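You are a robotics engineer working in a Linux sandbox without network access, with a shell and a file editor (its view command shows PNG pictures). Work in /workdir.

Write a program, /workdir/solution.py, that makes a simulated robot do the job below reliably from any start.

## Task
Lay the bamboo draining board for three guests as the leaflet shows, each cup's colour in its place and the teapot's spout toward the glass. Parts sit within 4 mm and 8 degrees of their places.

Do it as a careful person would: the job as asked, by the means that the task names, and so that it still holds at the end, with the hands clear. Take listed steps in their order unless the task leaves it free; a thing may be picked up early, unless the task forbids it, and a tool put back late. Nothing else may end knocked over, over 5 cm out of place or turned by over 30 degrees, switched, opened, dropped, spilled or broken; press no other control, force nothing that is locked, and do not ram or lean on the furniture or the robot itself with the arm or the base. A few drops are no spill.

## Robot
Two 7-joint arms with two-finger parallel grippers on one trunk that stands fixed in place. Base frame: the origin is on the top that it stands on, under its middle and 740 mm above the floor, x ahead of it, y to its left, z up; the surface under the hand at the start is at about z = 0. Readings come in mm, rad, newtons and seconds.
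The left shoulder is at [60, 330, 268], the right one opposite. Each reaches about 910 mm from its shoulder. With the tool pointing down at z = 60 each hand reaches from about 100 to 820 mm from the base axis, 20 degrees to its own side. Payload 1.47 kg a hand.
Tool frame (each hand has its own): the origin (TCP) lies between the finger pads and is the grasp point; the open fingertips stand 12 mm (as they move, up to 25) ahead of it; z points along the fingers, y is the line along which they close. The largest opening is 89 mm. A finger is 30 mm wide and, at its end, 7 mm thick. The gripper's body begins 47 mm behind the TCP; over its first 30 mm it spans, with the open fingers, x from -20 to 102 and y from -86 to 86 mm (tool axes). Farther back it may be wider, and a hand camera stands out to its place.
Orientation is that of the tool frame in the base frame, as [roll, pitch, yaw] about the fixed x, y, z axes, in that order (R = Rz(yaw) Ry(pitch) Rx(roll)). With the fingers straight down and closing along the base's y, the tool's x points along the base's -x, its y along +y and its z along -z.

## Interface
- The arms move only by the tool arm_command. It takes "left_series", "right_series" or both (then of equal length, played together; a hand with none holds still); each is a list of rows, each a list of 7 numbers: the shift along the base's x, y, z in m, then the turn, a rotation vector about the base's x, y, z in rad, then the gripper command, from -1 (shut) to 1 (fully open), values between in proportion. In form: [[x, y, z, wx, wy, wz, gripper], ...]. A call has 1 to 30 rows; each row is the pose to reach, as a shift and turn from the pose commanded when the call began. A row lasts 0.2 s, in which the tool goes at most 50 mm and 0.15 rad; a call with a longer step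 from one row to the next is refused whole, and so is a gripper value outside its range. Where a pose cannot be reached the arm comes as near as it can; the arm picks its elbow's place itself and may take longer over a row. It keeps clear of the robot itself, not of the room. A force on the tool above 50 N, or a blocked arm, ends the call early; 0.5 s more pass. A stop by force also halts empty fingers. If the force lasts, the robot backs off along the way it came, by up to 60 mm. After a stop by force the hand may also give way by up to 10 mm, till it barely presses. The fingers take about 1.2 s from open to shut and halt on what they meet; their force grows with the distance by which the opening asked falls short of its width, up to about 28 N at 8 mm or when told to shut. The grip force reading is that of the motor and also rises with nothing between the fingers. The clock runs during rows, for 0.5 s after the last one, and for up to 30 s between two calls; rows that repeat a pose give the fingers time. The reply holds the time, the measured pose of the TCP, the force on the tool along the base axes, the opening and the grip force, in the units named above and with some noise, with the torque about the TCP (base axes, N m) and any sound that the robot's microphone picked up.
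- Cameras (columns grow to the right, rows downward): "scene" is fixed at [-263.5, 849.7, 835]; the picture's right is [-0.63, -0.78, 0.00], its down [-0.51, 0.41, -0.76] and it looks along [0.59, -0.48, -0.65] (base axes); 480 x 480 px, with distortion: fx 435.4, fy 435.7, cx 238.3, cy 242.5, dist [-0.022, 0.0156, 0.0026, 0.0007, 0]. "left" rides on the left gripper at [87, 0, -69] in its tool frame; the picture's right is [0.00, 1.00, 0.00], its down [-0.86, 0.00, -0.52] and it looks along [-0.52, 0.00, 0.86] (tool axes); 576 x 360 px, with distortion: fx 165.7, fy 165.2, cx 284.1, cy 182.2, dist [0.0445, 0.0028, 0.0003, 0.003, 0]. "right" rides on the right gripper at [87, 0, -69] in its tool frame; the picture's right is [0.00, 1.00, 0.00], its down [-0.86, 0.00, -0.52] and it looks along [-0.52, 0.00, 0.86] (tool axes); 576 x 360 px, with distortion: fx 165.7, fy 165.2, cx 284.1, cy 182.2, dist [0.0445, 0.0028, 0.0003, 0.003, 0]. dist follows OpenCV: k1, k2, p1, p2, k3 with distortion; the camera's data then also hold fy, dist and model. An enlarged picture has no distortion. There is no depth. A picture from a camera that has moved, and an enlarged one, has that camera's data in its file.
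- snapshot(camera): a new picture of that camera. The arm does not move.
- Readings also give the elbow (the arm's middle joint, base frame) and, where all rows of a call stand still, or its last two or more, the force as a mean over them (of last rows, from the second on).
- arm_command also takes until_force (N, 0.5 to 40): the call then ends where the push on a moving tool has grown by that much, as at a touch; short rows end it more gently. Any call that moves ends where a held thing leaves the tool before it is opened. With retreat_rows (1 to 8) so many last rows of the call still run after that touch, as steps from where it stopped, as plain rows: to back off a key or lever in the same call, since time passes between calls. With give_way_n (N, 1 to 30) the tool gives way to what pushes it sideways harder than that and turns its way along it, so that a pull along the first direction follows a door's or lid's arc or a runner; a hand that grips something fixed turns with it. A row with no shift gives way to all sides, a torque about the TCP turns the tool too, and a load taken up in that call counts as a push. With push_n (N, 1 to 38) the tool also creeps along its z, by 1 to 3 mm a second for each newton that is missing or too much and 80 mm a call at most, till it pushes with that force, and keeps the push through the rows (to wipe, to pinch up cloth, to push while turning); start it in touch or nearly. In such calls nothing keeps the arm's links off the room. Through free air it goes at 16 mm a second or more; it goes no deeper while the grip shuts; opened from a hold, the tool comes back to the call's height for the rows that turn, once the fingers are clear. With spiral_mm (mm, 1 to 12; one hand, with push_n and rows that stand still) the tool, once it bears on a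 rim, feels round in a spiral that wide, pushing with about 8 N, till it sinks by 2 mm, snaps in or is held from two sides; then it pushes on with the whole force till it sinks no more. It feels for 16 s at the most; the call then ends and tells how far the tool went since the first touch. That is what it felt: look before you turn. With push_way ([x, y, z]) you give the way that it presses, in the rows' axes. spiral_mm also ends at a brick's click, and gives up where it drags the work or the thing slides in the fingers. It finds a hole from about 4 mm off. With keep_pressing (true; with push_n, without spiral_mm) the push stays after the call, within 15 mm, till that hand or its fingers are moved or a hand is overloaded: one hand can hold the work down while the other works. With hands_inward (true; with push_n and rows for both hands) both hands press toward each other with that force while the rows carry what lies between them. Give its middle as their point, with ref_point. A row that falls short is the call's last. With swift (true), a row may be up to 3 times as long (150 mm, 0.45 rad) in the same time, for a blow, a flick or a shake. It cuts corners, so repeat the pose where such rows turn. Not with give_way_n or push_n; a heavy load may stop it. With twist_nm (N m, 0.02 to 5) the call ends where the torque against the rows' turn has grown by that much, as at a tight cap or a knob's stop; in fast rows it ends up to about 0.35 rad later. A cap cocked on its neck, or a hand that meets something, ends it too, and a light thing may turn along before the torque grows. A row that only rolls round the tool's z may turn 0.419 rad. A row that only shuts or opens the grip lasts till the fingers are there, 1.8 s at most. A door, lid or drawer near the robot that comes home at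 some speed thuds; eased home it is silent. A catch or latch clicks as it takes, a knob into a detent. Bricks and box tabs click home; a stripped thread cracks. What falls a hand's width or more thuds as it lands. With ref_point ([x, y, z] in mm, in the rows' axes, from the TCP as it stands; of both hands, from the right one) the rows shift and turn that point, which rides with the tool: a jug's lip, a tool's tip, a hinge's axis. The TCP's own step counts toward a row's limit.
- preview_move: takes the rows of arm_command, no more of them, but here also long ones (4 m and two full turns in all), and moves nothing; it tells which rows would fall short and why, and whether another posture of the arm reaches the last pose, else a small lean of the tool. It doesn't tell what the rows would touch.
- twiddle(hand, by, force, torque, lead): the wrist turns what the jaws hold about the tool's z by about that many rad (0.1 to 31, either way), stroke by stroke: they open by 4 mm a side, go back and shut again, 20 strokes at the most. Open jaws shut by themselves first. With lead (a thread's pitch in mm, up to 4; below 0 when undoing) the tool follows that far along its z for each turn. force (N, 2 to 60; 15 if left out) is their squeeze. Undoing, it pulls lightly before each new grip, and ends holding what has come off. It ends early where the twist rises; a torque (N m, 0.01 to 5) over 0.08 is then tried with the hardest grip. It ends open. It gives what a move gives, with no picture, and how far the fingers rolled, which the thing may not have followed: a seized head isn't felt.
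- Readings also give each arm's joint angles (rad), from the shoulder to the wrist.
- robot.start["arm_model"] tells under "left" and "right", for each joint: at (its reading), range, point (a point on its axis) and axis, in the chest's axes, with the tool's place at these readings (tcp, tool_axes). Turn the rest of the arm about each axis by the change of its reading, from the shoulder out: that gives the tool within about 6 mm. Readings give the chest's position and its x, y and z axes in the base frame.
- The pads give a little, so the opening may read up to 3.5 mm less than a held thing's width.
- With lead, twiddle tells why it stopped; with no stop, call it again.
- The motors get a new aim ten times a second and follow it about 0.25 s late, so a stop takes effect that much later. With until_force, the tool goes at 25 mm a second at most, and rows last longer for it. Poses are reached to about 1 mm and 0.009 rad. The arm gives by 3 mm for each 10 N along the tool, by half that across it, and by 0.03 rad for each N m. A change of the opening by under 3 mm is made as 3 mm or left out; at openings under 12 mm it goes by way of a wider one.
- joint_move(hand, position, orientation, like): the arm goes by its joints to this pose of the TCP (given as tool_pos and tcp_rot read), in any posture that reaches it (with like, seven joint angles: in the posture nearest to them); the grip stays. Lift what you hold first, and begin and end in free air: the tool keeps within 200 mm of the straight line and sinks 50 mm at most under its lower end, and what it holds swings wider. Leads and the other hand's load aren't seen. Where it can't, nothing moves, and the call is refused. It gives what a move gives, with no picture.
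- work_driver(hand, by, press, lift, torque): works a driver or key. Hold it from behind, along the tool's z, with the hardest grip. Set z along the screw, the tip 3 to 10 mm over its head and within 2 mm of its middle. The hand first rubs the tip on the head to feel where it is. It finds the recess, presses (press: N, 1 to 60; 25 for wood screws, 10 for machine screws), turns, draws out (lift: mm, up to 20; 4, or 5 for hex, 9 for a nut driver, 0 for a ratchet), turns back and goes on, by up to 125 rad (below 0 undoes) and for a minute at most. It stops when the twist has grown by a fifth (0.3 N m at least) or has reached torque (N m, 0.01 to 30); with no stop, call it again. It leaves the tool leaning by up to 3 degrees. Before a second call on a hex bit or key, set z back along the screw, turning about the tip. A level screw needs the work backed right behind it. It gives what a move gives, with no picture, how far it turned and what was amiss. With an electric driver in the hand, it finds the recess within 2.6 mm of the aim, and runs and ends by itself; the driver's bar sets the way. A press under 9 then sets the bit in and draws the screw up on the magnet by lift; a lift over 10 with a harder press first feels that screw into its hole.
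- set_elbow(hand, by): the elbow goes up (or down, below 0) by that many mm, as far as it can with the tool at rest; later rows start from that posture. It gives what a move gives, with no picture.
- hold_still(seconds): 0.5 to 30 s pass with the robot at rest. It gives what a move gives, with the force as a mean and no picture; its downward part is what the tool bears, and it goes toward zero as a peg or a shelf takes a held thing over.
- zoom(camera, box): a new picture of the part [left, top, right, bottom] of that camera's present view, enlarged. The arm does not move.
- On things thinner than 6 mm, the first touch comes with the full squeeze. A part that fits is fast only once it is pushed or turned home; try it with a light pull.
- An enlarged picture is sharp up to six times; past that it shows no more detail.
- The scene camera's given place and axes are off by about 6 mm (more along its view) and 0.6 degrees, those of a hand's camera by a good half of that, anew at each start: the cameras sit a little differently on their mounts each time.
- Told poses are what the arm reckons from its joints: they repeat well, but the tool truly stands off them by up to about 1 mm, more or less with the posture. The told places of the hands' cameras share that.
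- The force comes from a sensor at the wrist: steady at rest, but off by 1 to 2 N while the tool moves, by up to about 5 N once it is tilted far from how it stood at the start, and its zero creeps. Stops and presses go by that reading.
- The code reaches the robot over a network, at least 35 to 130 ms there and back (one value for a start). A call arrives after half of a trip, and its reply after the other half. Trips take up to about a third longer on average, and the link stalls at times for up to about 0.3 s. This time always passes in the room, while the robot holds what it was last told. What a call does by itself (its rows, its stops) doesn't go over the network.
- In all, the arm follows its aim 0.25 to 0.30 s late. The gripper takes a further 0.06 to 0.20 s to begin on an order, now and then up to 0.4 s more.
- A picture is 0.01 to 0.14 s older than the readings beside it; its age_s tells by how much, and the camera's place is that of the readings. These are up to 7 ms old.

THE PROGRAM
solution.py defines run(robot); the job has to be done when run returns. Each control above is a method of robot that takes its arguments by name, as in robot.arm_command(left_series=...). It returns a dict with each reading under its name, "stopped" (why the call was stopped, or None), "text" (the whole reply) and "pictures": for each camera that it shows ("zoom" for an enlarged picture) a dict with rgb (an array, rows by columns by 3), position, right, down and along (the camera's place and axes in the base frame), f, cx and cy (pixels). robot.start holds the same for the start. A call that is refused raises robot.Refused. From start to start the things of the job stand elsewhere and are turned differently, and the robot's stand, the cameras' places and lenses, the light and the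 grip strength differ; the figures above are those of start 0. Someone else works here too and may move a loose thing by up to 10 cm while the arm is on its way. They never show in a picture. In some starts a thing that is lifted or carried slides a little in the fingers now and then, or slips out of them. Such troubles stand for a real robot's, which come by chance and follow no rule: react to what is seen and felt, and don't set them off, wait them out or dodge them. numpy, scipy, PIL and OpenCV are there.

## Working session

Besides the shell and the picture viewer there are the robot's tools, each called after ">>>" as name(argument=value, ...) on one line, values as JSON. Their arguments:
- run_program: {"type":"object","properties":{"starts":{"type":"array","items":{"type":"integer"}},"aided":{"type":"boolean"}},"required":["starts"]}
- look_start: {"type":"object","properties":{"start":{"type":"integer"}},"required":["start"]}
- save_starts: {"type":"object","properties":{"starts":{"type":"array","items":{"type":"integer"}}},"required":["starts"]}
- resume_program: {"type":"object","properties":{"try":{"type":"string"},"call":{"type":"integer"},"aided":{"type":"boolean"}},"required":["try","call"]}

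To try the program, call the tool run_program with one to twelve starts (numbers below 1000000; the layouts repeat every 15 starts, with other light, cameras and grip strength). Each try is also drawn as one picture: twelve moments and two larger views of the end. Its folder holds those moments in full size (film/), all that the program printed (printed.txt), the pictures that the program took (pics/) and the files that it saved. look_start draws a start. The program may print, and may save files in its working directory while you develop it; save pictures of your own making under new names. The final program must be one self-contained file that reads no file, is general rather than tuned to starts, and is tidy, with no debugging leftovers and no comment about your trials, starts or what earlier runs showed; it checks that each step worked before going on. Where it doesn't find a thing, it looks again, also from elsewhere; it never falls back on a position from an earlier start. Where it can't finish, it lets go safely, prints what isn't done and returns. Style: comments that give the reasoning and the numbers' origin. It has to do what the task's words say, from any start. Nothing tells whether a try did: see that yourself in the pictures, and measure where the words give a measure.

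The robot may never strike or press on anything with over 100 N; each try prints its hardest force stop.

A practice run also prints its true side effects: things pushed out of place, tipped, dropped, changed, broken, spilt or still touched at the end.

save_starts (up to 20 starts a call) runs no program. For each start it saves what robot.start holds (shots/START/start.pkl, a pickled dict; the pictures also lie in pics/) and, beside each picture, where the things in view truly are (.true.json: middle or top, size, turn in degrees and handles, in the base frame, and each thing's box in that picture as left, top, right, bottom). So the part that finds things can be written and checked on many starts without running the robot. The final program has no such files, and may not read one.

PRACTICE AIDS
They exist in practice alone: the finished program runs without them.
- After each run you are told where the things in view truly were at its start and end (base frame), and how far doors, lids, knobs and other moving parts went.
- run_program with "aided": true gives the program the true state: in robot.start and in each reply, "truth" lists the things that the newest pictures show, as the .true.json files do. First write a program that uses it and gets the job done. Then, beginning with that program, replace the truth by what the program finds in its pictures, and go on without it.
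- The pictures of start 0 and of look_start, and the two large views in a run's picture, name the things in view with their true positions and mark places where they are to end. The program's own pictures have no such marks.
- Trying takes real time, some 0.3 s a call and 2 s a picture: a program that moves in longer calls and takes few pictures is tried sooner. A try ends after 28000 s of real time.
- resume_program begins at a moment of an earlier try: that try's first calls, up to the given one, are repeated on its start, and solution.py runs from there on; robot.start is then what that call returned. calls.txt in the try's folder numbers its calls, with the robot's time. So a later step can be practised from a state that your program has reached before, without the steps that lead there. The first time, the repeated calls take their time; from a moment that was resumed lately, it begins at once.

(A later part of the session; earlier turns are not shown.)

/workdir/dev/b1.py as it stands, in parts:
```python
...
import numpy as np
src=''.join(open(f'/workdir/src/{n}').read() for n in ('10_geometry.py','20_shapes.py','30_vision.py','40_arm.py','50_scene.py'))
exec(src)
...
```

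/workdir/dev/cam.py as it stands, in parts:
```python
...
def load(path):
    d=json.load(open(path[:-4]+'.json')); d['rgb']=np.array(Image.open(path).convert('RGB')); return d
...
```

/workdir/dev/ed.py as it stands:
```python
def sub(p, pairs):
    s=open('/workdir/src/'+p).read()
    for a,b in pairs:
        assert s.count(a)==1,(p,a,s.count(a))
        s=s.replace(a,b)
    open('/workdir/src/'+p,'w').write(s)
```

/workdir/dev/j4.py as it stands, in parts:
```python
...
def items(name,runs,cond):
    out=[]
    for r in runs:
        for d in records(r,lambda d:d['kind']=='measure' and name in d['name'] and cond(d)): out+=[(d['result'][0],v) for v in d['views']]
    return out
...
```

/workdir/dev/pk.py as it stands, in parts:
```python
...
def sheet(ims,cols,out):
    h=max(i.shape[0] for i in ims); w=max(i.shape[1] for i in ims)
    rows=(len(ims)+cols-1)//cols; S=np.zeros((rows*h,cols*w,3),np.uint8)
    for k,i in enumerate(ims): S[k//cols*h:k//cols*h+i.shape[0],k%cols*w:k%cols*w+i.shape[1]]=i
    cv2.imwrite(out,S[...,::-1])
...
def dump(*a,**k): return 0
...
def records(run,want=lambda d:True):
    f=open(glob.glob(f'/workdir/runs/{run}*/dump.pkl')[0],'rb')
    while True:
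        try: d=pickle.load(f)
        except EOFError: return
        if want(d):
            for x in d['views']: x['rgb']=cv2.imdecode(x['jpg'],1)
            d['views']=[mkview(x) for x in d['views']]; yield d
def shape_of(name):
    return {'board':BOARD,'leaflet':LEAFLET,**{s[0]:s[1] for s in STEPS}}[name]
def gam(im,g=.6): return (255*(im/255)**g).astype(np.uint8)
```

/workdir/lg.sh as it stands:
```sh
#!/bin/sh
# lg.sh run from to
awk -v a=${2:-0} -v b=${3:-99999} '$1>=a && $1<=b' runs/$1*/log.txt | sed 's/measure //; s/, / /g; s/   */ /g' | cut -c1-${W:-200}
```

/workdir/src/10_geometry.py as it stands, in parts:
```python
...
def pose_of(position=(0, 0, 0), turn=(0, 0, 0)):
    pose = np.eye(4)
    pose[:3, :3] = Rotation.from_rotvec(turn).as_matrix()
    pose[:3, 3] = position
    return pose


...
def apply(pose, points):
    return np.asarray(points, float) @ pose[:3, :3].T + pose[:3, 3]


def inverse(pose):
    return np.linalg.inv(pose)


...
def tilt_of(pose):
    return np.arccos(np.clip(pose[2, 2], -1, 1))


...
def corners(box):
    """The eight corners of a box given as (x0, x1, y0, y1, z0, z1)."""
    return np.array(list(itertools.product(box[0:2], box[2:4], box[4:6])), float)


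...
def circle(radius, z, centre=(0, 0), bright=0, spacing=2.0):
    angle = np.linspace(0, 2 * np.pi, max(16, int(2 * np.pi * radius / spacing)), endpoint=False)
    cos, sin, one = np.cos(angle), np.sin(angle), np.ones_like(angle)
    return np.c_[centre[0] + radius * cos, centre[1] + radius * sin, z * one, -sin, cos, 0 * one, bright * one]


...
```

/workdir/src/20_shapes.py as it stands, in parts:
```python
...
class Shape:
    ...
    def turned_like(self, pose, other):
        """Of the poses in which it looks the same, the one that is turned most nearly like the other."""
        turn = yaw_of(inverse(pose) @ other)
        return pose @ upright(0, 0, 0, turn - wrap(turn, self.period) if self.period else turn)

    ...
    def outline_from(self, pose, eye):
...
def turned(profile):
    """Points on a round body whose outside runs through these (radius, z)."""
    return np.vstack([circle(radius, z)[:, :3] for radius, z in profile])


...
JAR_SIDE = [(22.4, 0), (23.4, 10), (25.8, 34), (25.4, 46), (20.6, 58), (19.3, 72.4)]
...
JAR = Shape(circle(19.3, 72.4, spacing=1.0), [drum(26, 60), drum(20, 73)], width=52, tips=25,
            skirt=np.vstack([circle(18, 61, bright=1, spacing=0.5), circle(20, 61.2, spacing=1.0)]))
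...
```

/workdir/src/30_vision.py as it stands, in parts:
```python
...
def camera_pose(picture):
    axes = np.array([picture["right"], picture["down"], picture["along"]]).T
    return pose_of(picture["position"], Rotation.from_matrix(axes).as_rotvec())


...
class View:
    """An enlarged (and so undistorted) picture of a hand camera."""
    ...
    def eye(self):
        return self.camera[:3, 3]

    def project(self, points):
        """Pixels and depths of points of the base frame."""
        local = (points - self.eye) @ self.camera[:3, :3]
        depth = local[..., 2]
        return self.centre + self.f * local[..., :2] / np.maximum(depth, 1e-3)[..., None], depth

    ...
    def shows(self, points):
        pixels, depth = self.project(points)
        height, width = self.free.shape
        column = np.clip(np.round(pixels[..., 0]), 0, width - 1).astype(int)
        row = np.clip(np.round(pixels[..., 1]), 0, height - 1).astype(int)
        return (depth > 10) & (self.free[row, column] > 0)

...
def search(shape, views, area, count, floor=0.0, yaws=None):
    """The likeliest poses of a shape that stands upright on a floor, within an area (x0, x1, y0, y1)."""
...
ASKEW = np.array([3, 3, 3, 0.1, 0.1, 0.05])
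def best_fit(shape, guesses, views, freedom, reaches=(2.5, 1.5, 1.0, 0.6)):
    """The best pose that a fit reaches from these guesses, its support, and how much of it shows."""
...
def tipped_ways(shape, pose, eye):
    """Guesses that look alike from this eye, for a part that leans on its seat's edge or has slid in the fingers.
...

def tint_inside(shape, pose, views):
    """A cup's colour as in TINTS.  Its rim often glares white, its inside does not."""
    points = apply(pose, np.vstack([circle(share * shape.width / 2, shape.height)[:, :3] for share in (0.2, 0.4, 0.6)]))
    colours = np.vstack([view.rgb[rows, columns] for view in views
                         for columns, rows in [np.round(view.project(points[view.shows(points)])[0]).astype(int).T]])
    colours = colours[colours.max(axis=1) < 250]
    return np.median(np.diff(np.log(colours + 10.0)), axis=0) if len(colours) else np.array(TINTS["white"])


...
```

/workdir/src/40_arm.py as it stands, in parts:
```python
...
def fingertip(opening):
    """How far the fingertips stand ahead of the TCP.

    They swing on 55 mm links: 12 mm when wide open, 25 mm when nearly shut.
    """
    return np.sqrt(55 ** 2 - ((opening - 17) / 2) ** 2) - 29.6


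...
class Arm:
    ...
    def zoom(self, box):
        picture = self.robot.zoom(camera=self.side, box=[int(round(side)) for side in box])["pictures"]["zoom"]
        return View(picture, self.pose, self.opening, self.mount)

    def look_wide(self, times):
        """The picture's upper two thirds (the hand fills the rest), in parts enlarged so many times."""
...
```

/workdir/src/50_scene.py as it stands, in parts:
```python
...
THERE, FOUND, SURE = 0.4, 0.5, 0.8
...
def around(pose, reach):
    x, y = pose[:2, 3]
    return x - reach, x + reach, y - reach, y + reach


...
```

```bash
cd /workdir && W=190 ./lg.sh 017_start86 240 375 | grep -v "board moved"; echo; W=190 ./lg.sh 017_start77 196 225 | grep -v "board moved"
```

```text
 243.4 travel right [[362.57 0.41 300.0 0.0 0.0] [362.57 0.41 300.0 2.1 0.0]]
 247.9 candidates [(np.float64(0.66) True [478.0 -163.0 -0.0])]
 247.9 find 39 [('glass' [478.0 -163.0 -0.0])]
 247.9 travel right [[362.57 0.41 300.0 2.1 0.0] [330.0 -0.9 450.0 0.0 0.0]]
 256.6 travel left [[330.0 0.9 450.0 0.0 0.0] [330.0 -0.66 220.0 -2.1 0.0]]
 262.2 travel left [[330.0 -0.66 220.0 -2.1 0.0] [330.0 -0.66 220.0 0.0 0.0]]
 266.3 travel left [[330.0 -0.66 220.0 0.0 0.0] [330.0 -0.66 220.0 2.1 0.0]]
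 270.4 41 leaf jar moved [0.55 2.32 -0.69] tilt 1.36 yaw 0.01 sup 0.69 seen 4.48 err [-0.5 0.2 -1.1] ttilt 0
 270.4 travel left [[330.0 -0.66 220.0 2.1 0.0] [330.0 -0.24 170.0 2.1 0.0]]
 275.3 travel left [[330.0 -0.24 170.0 2.1 0.0] [330.0 -0.24 170.0 0.0 0.0]]
 279.1 travel left [[330.0 -0.24 170.0 0.0 0.0] [330.0 -0.24 170.0 -2.1 0.0]]
 282.9 42 leaf jar moved [-0.72 1.21 -0.35] tilt 0.55 yaw -0.0 sup 0.61 seen 3.08 err [-1.1 -0.3 -0.7] ttilt 0
 282.9 inspect leaf jar [-1.73 -2.07 0.0] True
 282.9 43 pot rest moved [0.26 0.16 -0.3] tilt 1.32 yaw 0.02 sup 0.78 seen 7.88 err [-0.2 -0.8 -0.2] ttilt 0
 282.9 inspect pot rest [-0.13 0.79 -0.0] True
 282.9 TROUBLE the glass has slipped
 282.9 glass plan 2.81 left [646.31 -0.87 38.44 -2.07 0.0] [200.0 627.92]
 282.9 travel left [[330.0 -0.24 170.0 -2.1 0.0] [646.31 -0.87 142.53 -2.07 0.0]]
 293.6 44 glass moved [-2.42 -1.06 0.0] tilt 0.0 yaw 1.77 sup 0.54 seen 1.0 err [-0.2 -0.8 1.5] ttilt 93
 296.7 45 glass moved [-1.63 0.07 -1.56] tilt 0.0 yaw 0.01 sup 0.68 seen 1.0 err [-1.8 -0.7 -0.0] ttilt 93
 299.9 46 glass moved [0.1 1.03 2.64] tilt 0.0 yaw 2.51 sup 0.58 seen 0.69 err [-1.7 0.3 2.6] ttilt 93
 302.0 gripped 56.4 offset [-0.6 1.24 36.02]
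 302.0 47 glass moved [-2.89 -0.64 -3.16] tilt 8.6 yaw -4.01 sup 0.96 seen 0.55 err [-0.1 -0.6 0.1] ttilt 93
 302.0 hold 56.4 [2.38 1.29 39.16]
 303.3 48 glass moved [-1.1 -0.06 0.68] tilt 10.17 yaw -0.16 sup 0.93 seen 0.51 err [0.1 -0.4 0.8] ttilt 93
 303.3 hold 56.4 [3.46 1.48 38.48]
 303.3 travel left [[644.46 -0.87 236.88 -2.03 0.0] [331.53 1.14 236.88 0.98 0.17]]
 313.5 49 glass moved [0.48 -0.15 -1.05] tilt 1.84 yaw 0.11 sup 0.77 seen 0.65 err [-0.2 -0.8 0.9] ttilt 83
 313.5 hold 55.9 [3.27 1.88 39.56]
 319.1 50 glass moved [0.63 -0.61 -0.18] tilt 0.65 yaw 0.31 sup 0.87 seen 0.57 err [0.4 -1.4 0.3] ttilt 83
 319.1 hold 55.9 [2.47 2.12 39.86]
 320.1 over [0.02 0.4 1.94] tool err [0.4 0.18 -0.06]
 321.4 down [-0.04 0.09 -0.66] True
 324.6 left [-0.04 0.09 0.0] home False
 324.6 glass plan 0.05 left [322.79 1.1 37.2 0.99 -0.79] None
 324.6 travel left [[332.93 1.14 113.19 0.97 0.16] [322.79 1.1 141.3 0.99 -0.79]]
 331.3 51 glass moved [-2.96 -0.31 -0.0] tilt 0.0 yaw -0.88 sup 0.8 seen 1.0 err [0.1 -0.3 1.5] ttilt 82
 334.4 52 glass moved [0.07 -0.24 -1.51] tilt 0.0 yaw 0.15 sup 0.71 seen 1.0 err [0.2 -0.5 0.0] ttilt 82
 337.6 53 glass moved [-0.44 -0.02 0.46] tilt 0.0 yaw -0.07 sup 0.77 seen 1.0 err [-0.3 -0.6 0.5] ttilt 82
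 339.2 gripped 55.9 offset [-17.79 -0.25 33.87]
 340.4 travel left [[320.87 1.11 55.7 0.97 -0.79] [331.08 1.5 105.15 -0.97 0.65]]
 356.9 over [0.05 0.13 2.74] tool err [-0.05 0.13 0.75]
 358.1 down [0.05 0.43 0.64] True
 361.0 left [0.05 0.43 0.0] home False
 361.0 glass plan 0.0 left [328.97 1.51 39.44 0.06 0.0] None
 361.0 travel left [[331.51 1.5 108.8 -0.97 0.64] [328.97 1.51 147.44 0.06 0.0]]
 366.2 54 glass moved [0.44 -0.67 0.0] tilt 0.0 yaw 0.0 sup 0.93 seen 1.0 err [0.5 -0.3 0.0] ttilt 0
 369.2 55 glass moved [-0.52 0.56 0.59] tilt 0.0 yaw 0.0 sup 0.96 seen 1.0 err [-0.0 0.2 0.6] ttilt 0
 372.3 56 glass moved [0.01 -0.34 -0.25] tilt 0.0 yaw 0.0 sup 0.94 seen 0.65 err [-0.0 -0.1 0.3] ttilt 0
 373.6 gripped 55.9 offset [-0.18 -0.39 39.87]
 373.6 57 glass moved [-0.01 -0.25 0.03] tilt 0.13 yaw 0.0 sup 0.96 seen 0.28 err [-0.0 -0.3 0.4] ttilt 0
 373.6 hold 55.9 [-0.44 -0.4 39.84]
 375.0 58 glass moved [0.12 0.35 0.21] tilt 0.09 yaw 0.0 sup 0.96 seen 0.28 err [-0.4 -0.5 0.3] ttilt 0
 375.0 hold 55.9 [-0.08 -0.28 39.63]
 375.0 travel left [[328.85 1.51 105.02 0.06 0.0] [423.54 -0.82 134.73 -0.01 0.0]]

 199.6 28 glass moved [-0.61 0.19 0.0] tilt 0.0 yaw 0.0 sup 0.95 seen 1.0 err [-0.8 0.1 0.0] ttilt 0
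 202.6 29 glass moved [0.13 -0.2 0.51] tilt 0.0 yaw 0.0 sup 0.96 seen 1.0 err [-0.6 -0.1 0.5] ttilt 0
 205.7 30 glass moved [-0.13 -0.33 -0.36] tilt 0.0 yaw 0.0 sup 0.94 seen 0.59 err [-0.8 -0.5 0.1] ttilt 0
 207.5 gripped 56.4 offset [0.14 0.21 39.95]
 207.5 31 glass moved [-0.04 0.09 0.68] tilt 0.68 yaw 0.0 sup 0.96 seen 0.27 err [-0.6 -0.7 0.8] ttilt 0
 207.5 hold 56.4 [0.05 0.21 39.27]
 208.8 32 glass moved [0.0 0.21 0.05] tilt 0.71 yaw -0.0 sup 0.95 seen 0.27 err [-0.1 -0.1 1.3] ttilt 0
 208.8 hold 56.4 [-0.13 0.1 39.22]
 208.8 travel right [[370.46 -1.17 119.94 0.12 0.0] [309.49 -0.09 133.92 0.09 -0.01]]
 213.2 33 glass moved [-5.17 -0.96 -16.46] tilt 10.03 yaw 0.65 sup 0.21 seen 0.79 err [-11.5 -0.1 -15.1] ttilt 1
 213.2 hold 56.0 [-5.53 1.09 55.61]
 213.2 36 white aroma cup moved [-0.1 -0.32 0.0] tilt 0.0 yaw 0.0 sup 0.86 seen 0.94 err [0.1 0.1 -0.0] ttilt 0
 219.3 37 glass moved [0.13 -0.35 -0.02] tilt 0.33 yaw 0.0 sup 0.94 seen 0.27 err [0.1 -0.3 0.9] ttilt 1
 219.3 hold 56.0 [-0.0 0.45 39.25]
 220.3 over [-0.21 -0.65 7.38] tool err [-0.58 0.3 -0.62]
 222.0 down [0.02 0.35 1.58] True
 224.9 40 glass moved [0.34 0.35 -1.07] tilt 0.74 yaw 0.01 sup 0.81 seen 1.0 err [0.3 -0.4 0.4] ttilt 1
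 224.9 left [-0.33 0.68 0.0] home True
 224.9 teapot plan 0.24 right [612.8 0.93 36.44 -1.77 0.0] None
 224.9 travel right [[309.35 -0.09 146.44 0.09 -0.01] [612.8 0.93 146.44 -1.77 0.0]]
```

```bash
cd /workdir && cat dev/v1.py; python3 dev/v1.py 017_start77:32,33,37 017_start85:120,121,125 017_start79:9,12
```

```text
# v1.py run n,n,.. [cols] : draw dumped measures (red: guess, green: result)
import sys; sys.path.insert(0,'/workdir/dev')
from pk import *
def show(d,v,poses,scale=1):
    im=cv2.resize(gam(v.rgb,.7),None,fx=scale,fy=scale,interpolation=cv2.INTER_CUBIC)
    m=cv2.resize(v.free,None,fx=scale,fy=scale,interpolation=cv2.INTER_NEAREST)
    im[cv2.morphologyEx(m,cv2.MORPH_GRADIENT,np.ones((2,2),np.uint8))>0]=(255,0,255)
    for p,c in poses:
        px,z=v.project(shape_of(d['name']).outline_from(p,v.eye)[::2,:3])
        for q in px[z>5]: cv2.circle(im,tuple(np.round(((q+.5)*scale-.5)*16).astype(int)),14,c,-1,cv2.LINE_AA,4)
    cv2.putText(im,f"{d['n']}",(5,18),0,.6,(255,255,0),1)
    return im
if __name__=='__main__':
    ims=[]
    for a in sys.argv[1:]:
        run,ns=a.split(':'); ns=[int(n) for n in ns.split(',')]
        for d in records(run,lambda d:d['n'] in ns):
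            for v in d['views'][:9]:
                if v.shows(shape_of(d['name']).outline_from(d['result'][0],v.eye)[:,:3]).any() or len(d['views'])==1:
                    ims.append(show(d,v,[(d['guess'],(255,0,0)),(d['result'][0],(0,255,0))]))
    sheet(ims[:9],3,'/tmp/m.png')
```

View /tmp/m.png

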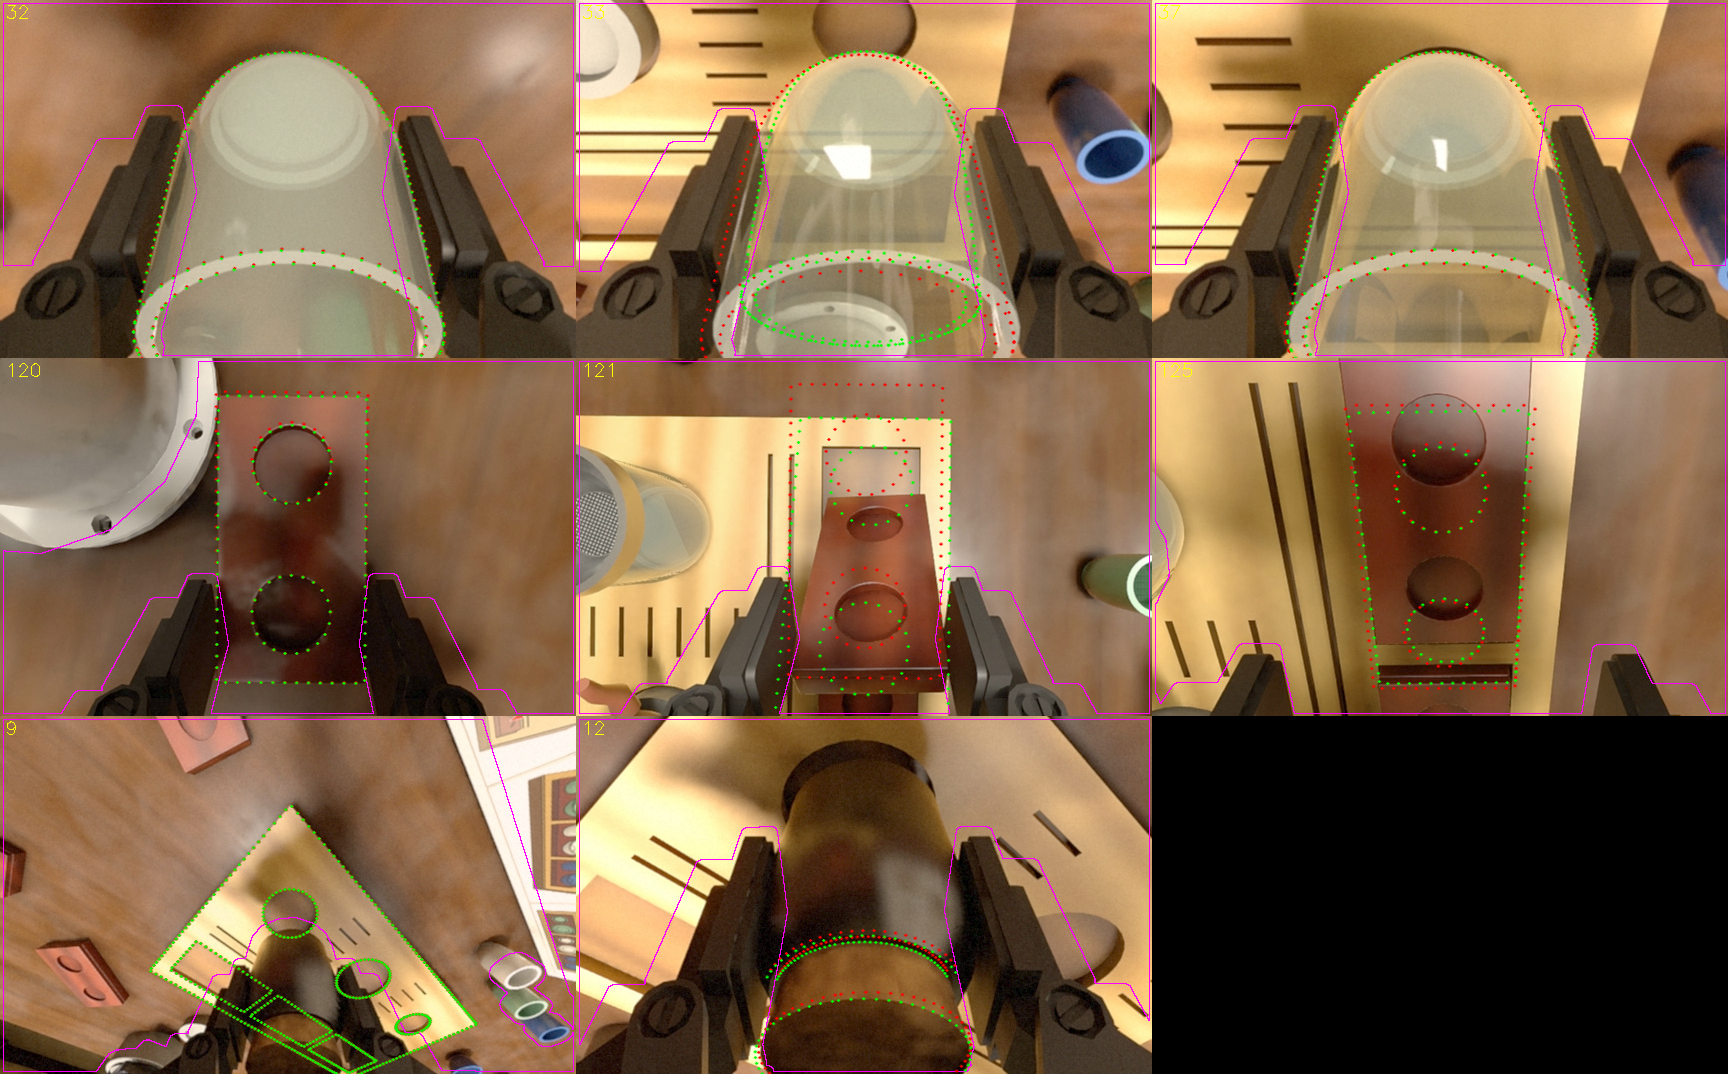

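```bash
cd /workdir && cat > dev/h8.py <<'E'
import sys; sys.path.insert(0,'/workdir/dev')
from pk import *
f=open(glob.glob(f'/workdir/runs/{sys.argv[1]}*/dump.pkl')[0],'rb'); out=[]
while True:
    try: d=pickle.load(f)
    except EOFError: break
    if d['kind']=='measure' and d['views']:
        v=d['views'][0]; c=inverse(v['tool'])@v['told']; out.append((d['n'],d['held'],c))
ref=np.median([c for _,_,c in out],axis=0); print(ref.round(3))
E=[(n,h,np.linalg.norm(apply(c@inverse(ref),(0,0,30))-(0,0,30))) for n,h,c in out]
print(np.percentile([e[2] for e in E],[50,75,90,100]).round(2)); print([(n,int(h),round(e,1)) for n,h,e in E if e>0.8])
E
python3 dev/h8.py 017_start77; python3 dev/h8.py 017_start79 | tail -2; grep -n "zoom" runs/017_start77/calls.txt | head -3; ls runs/017_start77 runs/017_start77/pics | head -20
```

```text
[[ 0.0000e+00 -8.5600e-01 -5.1700e-01  8.6775e+01]
 [ 1.0000e+00  0.0000e+00 -0.0000e+00 -8.0000e-03]
 [ 0.0000e+00 -5.1700e-01  8.5600e-01 -6.8274e+01]
 [ 0.0000e+00  0.0000e+00  0.0000e+00  1.0000e+00]]
[0.4  0.59 1.45 1.96]
[(33, 1, np.float64(1.5)), (88, 0, np.float64(1.5)), (89, 0, np.float64(1.5)), (90, 0, np.float64(1.4)), (91, 1, np.float64(1.3)), (92, 1, np.float64(1.4)), (93, 1, np.float64(1.5)), (94, 0, np.float64(2.0)), (95, 0, np.float64(2.0)), (96, 1, np.float64(1.6)), (97, 0, np.float64(1.5)), (98, 0, np.float64(1.7)), (99, 0, np.float64(1.7)), (100, 0, np.float64(1.4)), (101, 0, np.float64(1.7)), (102, 0, np.float64(1.7)), (103, 1, np.float64(1.7)), (104, 1, np.float64(1.5)), (105, 1, np.float64(1.4)), (106, 0, np.float64(1.2)), (107, 0, np.float64(1.2)), (108, 1, np.float64(1.7)), (109, 0, np.float64(1.4)), (110, 0, np.float64(1.6)), (111, 0, np.float64(1.6)), (112, 0, np.float64(1.1)), (113, 0, np.float64(1.1)), (114, 0, np.float64(1.4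)), (115, 0, np.float64(1.5)), (116, 1, np.float64(1.7)), (117, 1, np.float64(1.5)), (118, 1, np.float64(1.5)), (119, 0, np.float64(1.5)), (120, 0, np.float64(1.5)), (121, 1, np.float64(1.4)), (122, 0, np.float64(1.5)), (123, 0, np.float64(1.5)), (124, 0, np.float64(1.5)), (131, 1, np.float64(1.2))]
[0.39 0.76 1.1  2.1 ]
[(18, 0, np.float64(1.1)), (19, 0, np.float64(1.1)), (20, 0, np.float64(1.1)), (21, 0, np.float64(1.0)), (22, 1, np.float64(1.0)), (23, 1, np.float64(1.1)), (24, 1, np.float64(0.9)), (25, 0, np.float64(0.9)), (26, 0, np.float64(1.0)), (27, 1, np.float64(1.0)), (28, 0, np.float64(1.1)), (29, 0, np.float64(1.0)), (30, 0, np.float64(0.9)), (34, 0, np.float64(1.0)), (35, 1, np.float64(1.0)), (44, 0, np.float64(1.4)), (45, 0, np.float64(1.5)), (46, 0, np.float64(1.2)), (47, 0, np.float64(1.2)), (48, 1, np.float64(1.2)), (49, 1, np.float64(1.3)), (50, 1, np.float64(0.8)), (51, 0, np.float64(0.9)), (52, 0, np.float64(0.9)), (53, 0, np.float64(0.9)), (54, 1, np.float64(0.9)), (55, 0, np.float64(0.9)), (56, 0, np.float64(0.9)), (57, 0, np.float64(1.0)), (58, 0, np.float64(1.1)), (73, 0, np.float64(1.2)), (74, 0, np.float64(0.9)), (75, 0, np.float64(1.3)), (76, 1, np.float64(1.5)), (77, 1, np.float64(1.3)), (78, 1, np.float64(0.9)), (79, 0, np.float64(0.9)), (80, 0, np.float64(0.9)), (81, 0, np.float64(0.9)), (82, 1, np.float64(1.1)), (83, 0, np.float64(1.1)), (84, 0, np.float64(1.2)), (85, 0, np.float64(1.3)), (86, 0, np.float64(1.3)), (111, 0, np.float64(1.1)), (116, 1, np.float64(1.6)), (117, 0, np.float64(1.7)), (118, 0, np.float64(1.6)), (119, 1, np.float64(1.5)), (120, 0, np.float64(1.7)), (121, 0, np.float64(1.5)), (122, 0, np.float64(2.1)), (190, 1, np.float64(0.8)), (191, 0, np.float64(0.8)), (192, 0, np.float64(0.9)), (193, 0, np.float64(0.9))]
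4:4 5.4 s zoom
5:5 5.5 s zoom
6:6 5.6 s zoom
runs/017_start77:
calls.txt
dump.pkl
film
film.png
log.txt
pics
printed.txt
solution.py

runs/017_start77/pics:
000_left.json
000_left.png
000_right.json
000_right.png
000_scene.json
000_scene.png
005_zoom.json
005_zoom.png
006_zoom.json
```

```bash
cd /workdir && python3 - <<'E'
import sys; sys.path.insert(0,'dev')
from ed import sub
sub('40_arm.py',[('''["pictures"]["zoom"]
        return View(''','''["pictures"]["zoom"]
        # The hand may have crept on by a millimetre or two since its move ended.
        self.pose = camera_pose(picture) @ inverse(self.camera_on_tool)
        return View(''')])
sub('30_vision.py',[('''def tint_inside(''','''def swivelled_ways(pose, tool, opening):
    """Guesses for a part that has turned between the pads, about their middles or their corners."""
    hinges = [tool @ pose_of((x, 0, fingertip(opening) - 6)) for x in (-10, 0, 10)]
    return [hinge @ pose_of(turn=(0, angle, 0)) @ inverse(hinge) @ pose for hinge in hinges for angle in np.arange(-1.5, 1.6, 0.15)]


def tint_inside(''')])
E
cat > dev/h9.py <<'E'
import sys,time; sys.path.insert(0,'/workdir/dev')
from pk import *
for a in sys.argv[1:]:
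    run,ns=a.split(':'); ns=[int(n) for n in ns.split(',')] if ns else None
    for d in records(run,lambda d:d['kind']=='measure' and d['held'] and (d['n'] in ns if ns else d['result'][1]<0.7)):
        sh=shape_of(d['name']); v=d['views'][0]; t=time.time()
        G=swivelled_ways(d['guess'],v.tool,sh.width)
        for reaches in ((2.5,1.5,1,.6),(5,2.5,1.5,1,.6)):
            t=time.time(); b=best_fit(sh,G,d['views'],ASKEW,reaches)
            print(run[-2:],d['n'],d['name'][-7:],'was %.2f'%d['result'][1],'now %.2f seen %.2f tilt %.1f dist %.1f  %.1fs'%(b[1],b[2],np.degrees(tilt_of(b[0])),np.linalg.norm((b[0]-d['result'][0])[:3,3]),time.time()-t),end=' | ')
        print()
E
python3 dev/h9.py 017_start85:121 017_start86: 017_start88: 016_start67: 2>&1 | cut -c1-170 | awk '{print}' | head -50
```

```text
85 121 coaster was 0.48 now 0.87 seen 0.91 tilt 48.3 dist 34.3  0.9s | 85 121 coaster was 0.48 now 0.87 seen 0.91 tilt 48.3 dist 34.3  1.1s | 
86 5 eaf jar was 0.54 now 0.53 seen 0.80 tilt 1.1 dist 0.1  0.5s | 86 5 eaf jar was 0.54 now 0.53 seen 0.80 tilt 1.1 dist 0.1  0.9s | 
86 6 eaf jar was 0.53 now 0.51 seen 0.78 tilt 0.8 dist 0.0  0.5s | 86 6 eaf jar was 0.53 now 0.51 seen 0.78 tilt 0.8 dist 0.1  0.9s | 
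86 7 eaf jar was 0.65 now 0.64 seen 0.89 tilt 3.0 dist 0.0  0.5s | 86 7 eaf jar was 0.65 now 0.64 seen 0.89 tilt 3.0 dist 0.0  0.7s | 
86 10 eaf jar was 0.70 now 0.69 seen 0.91 tilt 0.3 dist 0.0  0.8s | 86 10 eaf jar was 0.70 now 0.69 seen 0.91 tilt 0.3 dist 0.0  0.8s | 
86 29 ot rest was 0.68 now 0.66 seen 0.81 tilt 0.3 dist 0.0  0.7s | 86 29 ot rest was 0.68 now 0.66 seen 0.81 tilt 0.3 dist 0.0  2.3s | 
86 71 teapot was 0.62 now 0.62 seen 1.00 tilt 0.4 dist 0.0  10.7s | 86 71 teapot was 0.62 now 0.62 seen 1.00 tilt 0.4 dist 0.0  9.1s | 
86 75 teapot was 0.62 now 0.61 seen 1.00 tilt 0.3 dist 0.1  10.0s | 86 75 teapot was 0.62 now 0.61 seen 1.00 tilt 0.3 dist 0.0  6.9s | 
86 99 lid was 0.70 now 0.69 seen 0.74 tilt 0.5 dist 0.0  1.2s | 86 99 lid was 0.70 now 0.69 seen 0.74 tilt 0.3 dist 0.1  2.0s | 
86 100 lid was 0.65 now 0.64 seen 0.74 tilt 0.6 dist 0.0  1.6s | 86 100 lid was 0.65 now 0.64 seen 0.74 tilt 0.5 dist 0.1  1.6s | 
86 101 lid was 0.70 now 0.69 seen 0.75 tilt 0.7 dist 0.0  1.2s | 86 101 lid was 0.70 now 0.69 seen 0.75 tilt 0.6 dist 0.1  2.3s | 
86 125 coaster was 0.64 now 0.62 seen 0.82 tilt 0.0 dist 0.0  0.6s | 86 125 coaster was 0.64 now 0.62 seen 0.82 tilt 0.0 dist 0.1  0.6s | 
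86 126 coaster was 0.63 now 0.61 seen 0.82 tilt 0.2 dist 0.0  0.5s | 86 126 coaster was 0.63 now 0.61 seen 0.82 tilt 0.2 dist 0.0  0.7s | 
86 127 coaster was 0.67 now 0.66 seen 0.81 tilt 1.7 dist 0.0  0.5s | 86 127 coaster was 0.67 now 0.66 seen 0.81 tilt 1.6 dist 0.0  0.7s | 
86 130 coaster was 0.68 now 0.67 seen 0.81 tilt 1.5 dist 0.0  0.6s | 86 130 coaster was 0.68 now 0.67 seen 0.81 tilt 1.6 dist 0.1  0.8s | 
88 8 eaf jar was 0.64 now 0.62 seen 1.00 tilt 0.4 dist 0.1  0.4s | 88 8 eaf jar was 0.64 now 0.63 seen 1.00 tilt 0.3 dist 0.3  0.7s | 
88 9 eaf jar was 0.56 now 0.55 seen 0.99 tilt 1.1 dist 0.2  0.5s | 88 9 eaf jar was 0.56 now 0.60 seen 0.99 tilt 0.7 dist 2.7  0.7s | 
88 10 eaf jar was 0.51 now 0.56 seen 1.00 tilt 1.5 dist 7.7  0.4s | 88 10 eaf jar was 0.51 now 0.59 seen 0.73 tilt 16.3 dist 19.3  0.6s | 
88 13 eaf jar was 0.61 now 0.63 seen 1.00 tilt 1.3 dist 7.6  0.5s | 88 13 eaf jar was 0.61 now 0.60 seen 0.99 tilt 0.0 dist 0.2  1.1s | 
88 37 glass was 0.65 now 0.65 seen 0.33 tilt 0.6 dist 0.0  2.2s | 88 37 glass was 0.65 now 0.65 seen 0.33 tilt 0.6 dist 0.0  3.0s | 
88 50 teapot was 0.59 now 0.58 seen 0.98 tilt 0.2 dist 0.0  12.5s | 88 50 teapot was 0.59 now 0.58 seen 0.98 tilt 0.2 dist 0.0  10.6s | 
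88 54 teapot was 0.68 now 0.68 seen 0.99 tilt 0.1 dist 0.0  7.0s | 88 54 teapot was 0.68 now 0.68 seen 0.99 tilt 0.1 dist 0.2  7.3s | 
88 77 lid was 0.65 now 0.62 seen 0.72 tilt 0.5 dist 0.0  1.2s | 88 77 lid was 0.65 now 0.62 seen 0.72 tilt 0.5 dist 0.0  1.8s | 
88 104 coaster was 0.69 now 0.68 seen 0.82 tilt 0.2 dist 0.0  0.5s | 88 104 coaster was 0.69 now 0.68 seen 0.82 tilt 0.3 dist 0.0  0.8s | 
88 108 coaster was 0.68 now 0.68 seen 0.81 tilt 0.5 dist 0.0  0.5s | 88 108 coaster was 0.68 now 0.68 seen 0.81 tilt 0.5 dist 0.1  0.8s | 
67 8 eaf jar was 0.46 now 0.45 seen 0.95 tilt 0.1 dist 0.1  0.5s | 67 8 eaf jar was 0.46 now 0.45 seen 0.95 tilt 0.1 dist 0.1  0.8s | 
67 9 eaf jar was 0.56 now 0.56 seen 0.95 tilt 0.5 dist 0.0  0.5s | 67 9 eaf jar was 0.56 now 0.56 seen 0.94 tilt 0.3 dist 0.4  0.8s | 
67 10 eaf jar was 0.55 now 0.54 seen 0.99 tilt 0.2 dist 0.2  0.7s | 67 10 eaf jar was 0.55 now 0.54 seen 0.98 tilt 0.4 dist 0.6  0.7s | 
67 13 eaf jar was 0.58 now 0.58 seen 0.99 tilt 0.2 dist 0.1  0.6s | 67 13 eaf jar was 0.58 now 0.58 seen 0.99 tilt 0.2 dist 0.1  0.7s | 
67 22 ot rest was 0.64 now 0.63 seen 0.82 tilt 0.1 dist 0.0  0.9s | 67 22 ot rest was 0.64 now 0.63 seen 0.82 tilt 0.1 dist 0.0  1.3s | 
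67 23 ot rest was 0.63 now 0.63 seen 0.83 tilt 0.3 dist 0.1  0.9s | 67 23 ot rest was 0.63 now 0.63 seen 0.83 tilt 0.3 dist 0.1  1.2s | 
67 26 ot rest was 0.48 now 0.47 seen 0.83 tilt 0.5 dist 0.0  1.0s | 67 26 ot rest was 0.48 now 0.47 seen 0.83 tilt 0.4 dist 0.1  1.3s | 
67 45 teapot was 0.62 now 0.62 seen 0.99 tilt 0.0 dist 0.0  7.8s | 67 45 teapot was 0.62 now 0.62 seen 0.99 tilt 0.0 dist 0.0  11.3s | 
67 46 teapot was 0.57 now 0.57 seen 0.99 tilt 0.2 dist 0.0  7.6s | 67 46 teapot was 0.57 now 0.57 seen 0.99 tilt 0.1 dist 0.1  9.1s | 
67 47 teapot was 0.55 now 0.54 seen 0.99 tilt 0.1 dist 0.2  6.6s | 67 47 teapot was 0.55 now 0.54 seen 0.99 tilt 0.1 dist 0.1  7.1s | 
67 51 teapot was 0.61 now 0.61 seen 0.99 tilt 0.0 dist 0.1  6.9s | 67 51 teapot was 0.61 now 0.60 seen 0.99 tilt 0.1 dist 0.1  6.5s | 
67 59 sieve was 0.59 now 0.58 seen 0.81 tilt 0.4 dist 0.0  0.5s | 67 59 sieve was 0.59 now 0.58 seen 0.81 tilt 0.4 dist 0.0  0.7s | 
67 60 sieve was 0.61 now 0.61 seen 0.81 tilt 0.4 dist 0.0  0.5s | 67 60 sieve was 0.61 now 0.61 seen 0.82 tilt 0.4 dist 0.1  0.7s | 
67 61 sieve was 0.61 now 0.61 seen 0.82 tilt 0.5 dist 0.0  0.5s | 67 61 sieve was 0.61 now 0.61 seen 0.82 tilt 0.5 dist 0.0  0.7s | 
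67 65 sieve was 0.65 now 0.65 seen 0.81 tilt 0.4 dist 0.0  0.5s | 67 65 sieve was 0.65 now 0.65 seen 0.81 tilt 0.4 dist 0.0  0.6s | 
67 74 lid was 0.62 now 0.62 seen 0.71 tilt 1.4 dist 0.0  0.7s | 67 74 lid was 0.62 now 0.62 seen 0.72 tilt 1.6 dist 0.0  1.1s | 
67 75 lid was 0.47 now 0.47 seen 0.73 tilt 0.6 dist 0.3  1.0s | 67 75 lid was 0.47 now 0.47 seen 0.73 tilt 1.3 dist 0.0  1.5s | 
67 76 lid was 0.63 now 0.66 seen 0.72 tilt 0.8 dist 0.4  1.1s | 67 76 lid was 0.63 now 0.66 seen 0.72 tilt 1.0 dist 0.5  1.5s | 
67 89 coaster was 0.53 now 0.52 seen 0.81 tilt 0.6 dist 0.1  0.6s | 67 89 coaster was 0.53 now 0.52 seen 0.81 tilt 0.5 dist 0.2  0.8s | 
67 90 coaster was 0.51 now 0.50 seen 0.81 tilt 0.4 dist 0.0  0.5s | 67 90 coaster was 0.51 now 0.50 seen 0.81 tilt 0.3 dist 0.7  0.8s | 
67 91 coaster was -0.00 now 0.21 seen 0.19 tilt 69.5 dist 30.8  0.5s | 67 91 coaster was -0.00 now 0.18 seen 0.58 tilt 63.2 dist 22.0  0.7s | 
67 106 coaster was 0.57 now 0.56 seen 0.81 tilt 0.1 dist 0.0  0.5s | 67 106 coaster was 0.57 now 0.56 seen 0.81 tilt 0.1 dist 0.1  0.7s | 
67 107 coaster was 0.50 now 0.49 seen 0.81 tilt 0.1 dist 0.0  0.7s | 67 107 coaster was 0.50 now 0.49 seen 0.81 tilt 0.1 dist 0.0  0.7s | 
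67 108 coaster was 0.17 now 0.16 seen 0.49 tilt 27.2 dist 20.1  0.5s | 67 108 coaster was 0.17 now 0.21 seen 0.51 tilt 28.2 dist 23.5  0.8s | 
67 122 coaster was 0.49 now 0.48 seen 0.80 tilt 0.4 dist 0.0  0.9s | 67 122 coaster was 0.49 now 0.50 seen 0.81 tilt 0.2 dist 0.4  0.9s | 
```

```bash
cd /workdir && cat > dev/h10.py <<'E'
import sys,time,dataclasses; sys.path.insert(0,'/workdir/dev')
from pk import *
J2=dataclasses.replace(JAR,skin=turned(JAR_SIDE[:4]))
J3=dataclasses.replace(JAR,skin=turned(JAR_SIDE[:5]))
R={k:[] for k in range(3)}
def meas(shape,guess,views,freedom):
    best=best_fit(shape,[guess],views,freedom)
    if best[1]<SURE and best[2]>0:
        G=[shape.turned_like(p,guess) for p in search(shape,views,around(guess,12),2,guess[2,3])]
        if freedom[3]>0: G+=[t for p in (guess,*G[:1]) for t in tipped_ways(shape,p,views[0].eye)]
        o=best_fit(shape,G,views,freedom)
        if o[1]>best[1]+.08 and o[2]>min(.3,best[2]): best=o
    return best
for run in sorted(glob.glob('runs/01[367]_*/dump.pkl')):
    run=run.split('/')[1]
    try:
      for d in records(run,lambda d:d['kind']=='measure' and d['name']=='leaf jar' and d['n']<25 and len(d['views'])==1):
        T=[t for t in d['truth'] if 'jar' in t['name']]
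        if not T: continue
        row=[]
        for k,sh in enumerate((JAR,J2,J3)):
            b=meas(sh,d['guess'],d['views'],d['freedom']); e=apply(b[0],(0,0,36.5))-T[0]['centre']; R[k].append((d['held'],np.hypot(*e[:2]),abs(e[2]),b[1])); row.append('%.1f/%.1f s%.2f t%.1f'%(np.hypot(*e[:2]),e[2],b[1],np.degrees(tilt_of(b[0]))))
        if max(r[-1][1] for r in R.values())>2: print(run,d['n'],d['held'],T[0].get('tilt'),row)
    except Exception as e: print(run,type(e))
for k,v in R.items():
    v=np.array(v,float)
    for h in (0,1): w=v[v[:,0]==h]; print(k,h,len(w),'xy',np.percentile(w[:,1],[50,90,100]).round(2),'z',np.percentile(w[:,2],[50,90,100]).round(2),'sup',np.percentile(w[:,3],[0,10,50]).round(2))
E
python3 dev/h10.py; for r in runs/017_*; do echo $r $(grep -c " down " $r/log.txt) $(grep -c " left \[[-0-9]" $r/log.txt) $(grep -c spiral $r/log.txt); done
```

```text
013_start33 7 False 0 ['2.3/-0.6 s0.68 t0.0', '2.2/-0.7 s0.51 t0.0', '2.2/-0.6 s0.49 t0.0']
013_start33 10 True 1 ['2.4/0.2 s0.71 t1.2', '2.5/0.2 s0.58 t1.3', '2.5/0.2 s0.57 t1.3']
013_start58 7 True 0 ['2.1/0.6 s0.62 t0.9', '1.7/0.6 s0.51 t0.5', '1.7/0.6 s0.52 t0.5']
013_start58 13 False 0 ['1.3/-0.4 s0.75 t0.3', '2.2/0.1 s0.56 t1.3', '2.2/0.1 s0.56 t1.2']
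016_start61 8 True 0 ['2.2/1.1 s0.65 t1.2', '0.8/0.4 s0.47 t0.2', '0.8/0.3 s0.48 t0.3']
016_start66 6 True 0 ['2.2/0.4 s0.62 t1.0', '0.7/-0.5 s0.45 t0.2', '0.7/-0.5 s0.45 t0.2']
017_start77 8 True 1 ['2.1/0.4 s0.69 t0.7', '1.9/0.4 s0.51 t0.6', '2.7/2.2 s0.51 t1.7']
017_start79 5 True 0 ['2.2/-0.6 s0.64 t0.7', '1.5/-0.7 s0.46 t0.0', '1.8/-0.6 s0.46 t0.2']
017_start79 6 True 0 ['2.1/0.7 s0.60 t0.7', '1.3/0.3 s0.48 t0.3', '1.4/0.3 s0.48 t0.3']
017_start79 7 True 1 ['2.9/1.3 s0.64 t0.9', '1.6/0.6 s0.50 t0.1', '1.3/0.4 s0.50 t0.3']
017_start79 10 True 1 ['3.1/1.5 s0.63 t0.3', '2.2/0.9 s0.48 t0.8', '2.5/1.0 s0.46 t0.7']
017_start79 12 True 2 ['2.6/1.4 s0.67 t1.1', '2.0/0.9 s0.49 t1.7', '2.4/1.7 s0.47 t1.8']
017_start80 8 True 0 ['3.1/1.0 s0.80 t1.3', '1.7/0.2 s0.63 t0.2', '1.7/0.2 s0.66 t0.2']
017_start80 9 True 1 ['2.5/1.0 s0.65 t2.0', '1.7/0.6 s0.57 t1.1', '1.7/0.6 s0.58 t1.1']
017_start80 12 True 1 ['2.1/0.3 s0.72 t0.4', '1.7/0.1 s0.57 t0.4', '1.7/0.1 s0.58 t0.4']
017_start86 4 False 0 ['2.1/-0.0 s0.49 t0.0', '2.1/-0.1 s0.32 t0.0', '2.1/-0.0 s0.33 t0.0']
017_start86 5 True 0 ['2.2/0.2 s0.53 t1.1', '1.8/0.1 s0.35 t0.8', '1.8/0.2 s0.34 t0.6']
017_start86 6 True 0 ['2.8/0.6 s0.51 t0.8', '2.5/0.5 s0.36 t0.6', '2.5/0.5 s0.35 t0.5']
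017_start86 10 True 1 ['2.4/-0.0 s0.69 t0.3', '1.5/-0.4 s0.51 t0.7', '1.9/-0.2 s0.51 t0.4']
017_start88 9 True 0 ['2.3/1.1 s0.55 t1.1', '1.0/0.7 s0.49 t0.5', '1.1/0.8 s0.51 t0.5']
017_start88 10 True 1 ['2.1/1.2 s0.51 t0.8', '1.4/0.9 s0.48 t0.8', '1.3/0.9 s0.49 t0.8']
017_start88 13 True 1 ['2.5/0.7 s0.59 t0.1', '1.8/0.5 s0.47 t0.2', '1.7/0.4 s0.49 t0.3']
0 0 61 xy [0.88 1.65 2.3 ] z [0.38 0.6  1.21] sup [0.43 0.63 0.74]
0 1 63 xy [1.42 2.45 3.09] z [0.47 1.06 1.45] sup [0.38 0.52 0.64]
1 0 61 xy [1.01 1.78 2.18] z [0.43 0.65 1.21] sup [0.28 0.4  0.52]
1 1 63 xy [1.2  1.8  2.54] z [0.41 0.74 1.41] sup [0.32 0.41 0.49]
2 0 61 xy [1.02 1.77 2.23] z [0.42 0.61 1.21] sup [0.29 0.42 0.52]
2 1 63 xy [1.18 1.9  2.69] z [0.41 0.79 2.23] sup [0.32 0.41 0.49]
runs/017_start75 15 27 0
runs/017_start77 15 18 0
runs/017_start79 17 19 1
runs/017_start80 15 20 0
runs/017_start85 15 25 0
runs/017_start86 17 31 0
runs/017_start87 16 28 0
runs/017_start88 15 25 0
```

```bash
cd /workdir && cat > dev/h11.py <<'E'
import sys,time,dataclasses; sys.path.insert(0,'/workdir/dev')
from pk import *
SIDE=eval(sys.argv[1]) if len(sys.argv)>1 else JAR_SIDE
J=dataclasses.replace(JAR,skin=turned(SIDE)); ims=[]
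for run in ('017_start80','017_start88','017_start75'):
  for d in records(run,lambda d:d['kind']=='measure' and d['name']=='leaf jar' and len(d['views'])>1 and d['t']>500):
    pose=d['result'][0]; C=[]
    for v in d['views']:
        o=J.outline_from(pose,v.eye); px,z=v.project(o[:,:3])
        if v.shows(o[:,:3]).mean()>.6: C.append((np.hypot(*(v.eye-pose[:3,3])[:2])/v.eye[2],v,px))
    for _,v,px in sorted(C,key=lambda c:-c[0])[:2]:
        s=3; lo=np.maximum(px.min(0)-15,0).astype(int); hi=(px.max(0)+15).astype(int); s=420/max(hi-lo)
        im=cv2.resize(gam(v.rgb[lo[1]:hi[1],lo[0]:hi[0]],.6),None,fx=s,fy=s,interpolation=cv2.INTER_CUBIC)
        for q in px[::3]: cv2.circle(im,tuple(np.round(((q-lo+.5)*s-.5)*16).astype(int)),14,(0,255,0),-1,cv2.LINE_AA,4)
        ims.append(im)
    break
sheet(ims,3,'/tmp/m.png')
E
python3 dev/h11.py
```

```text
(no output)
```

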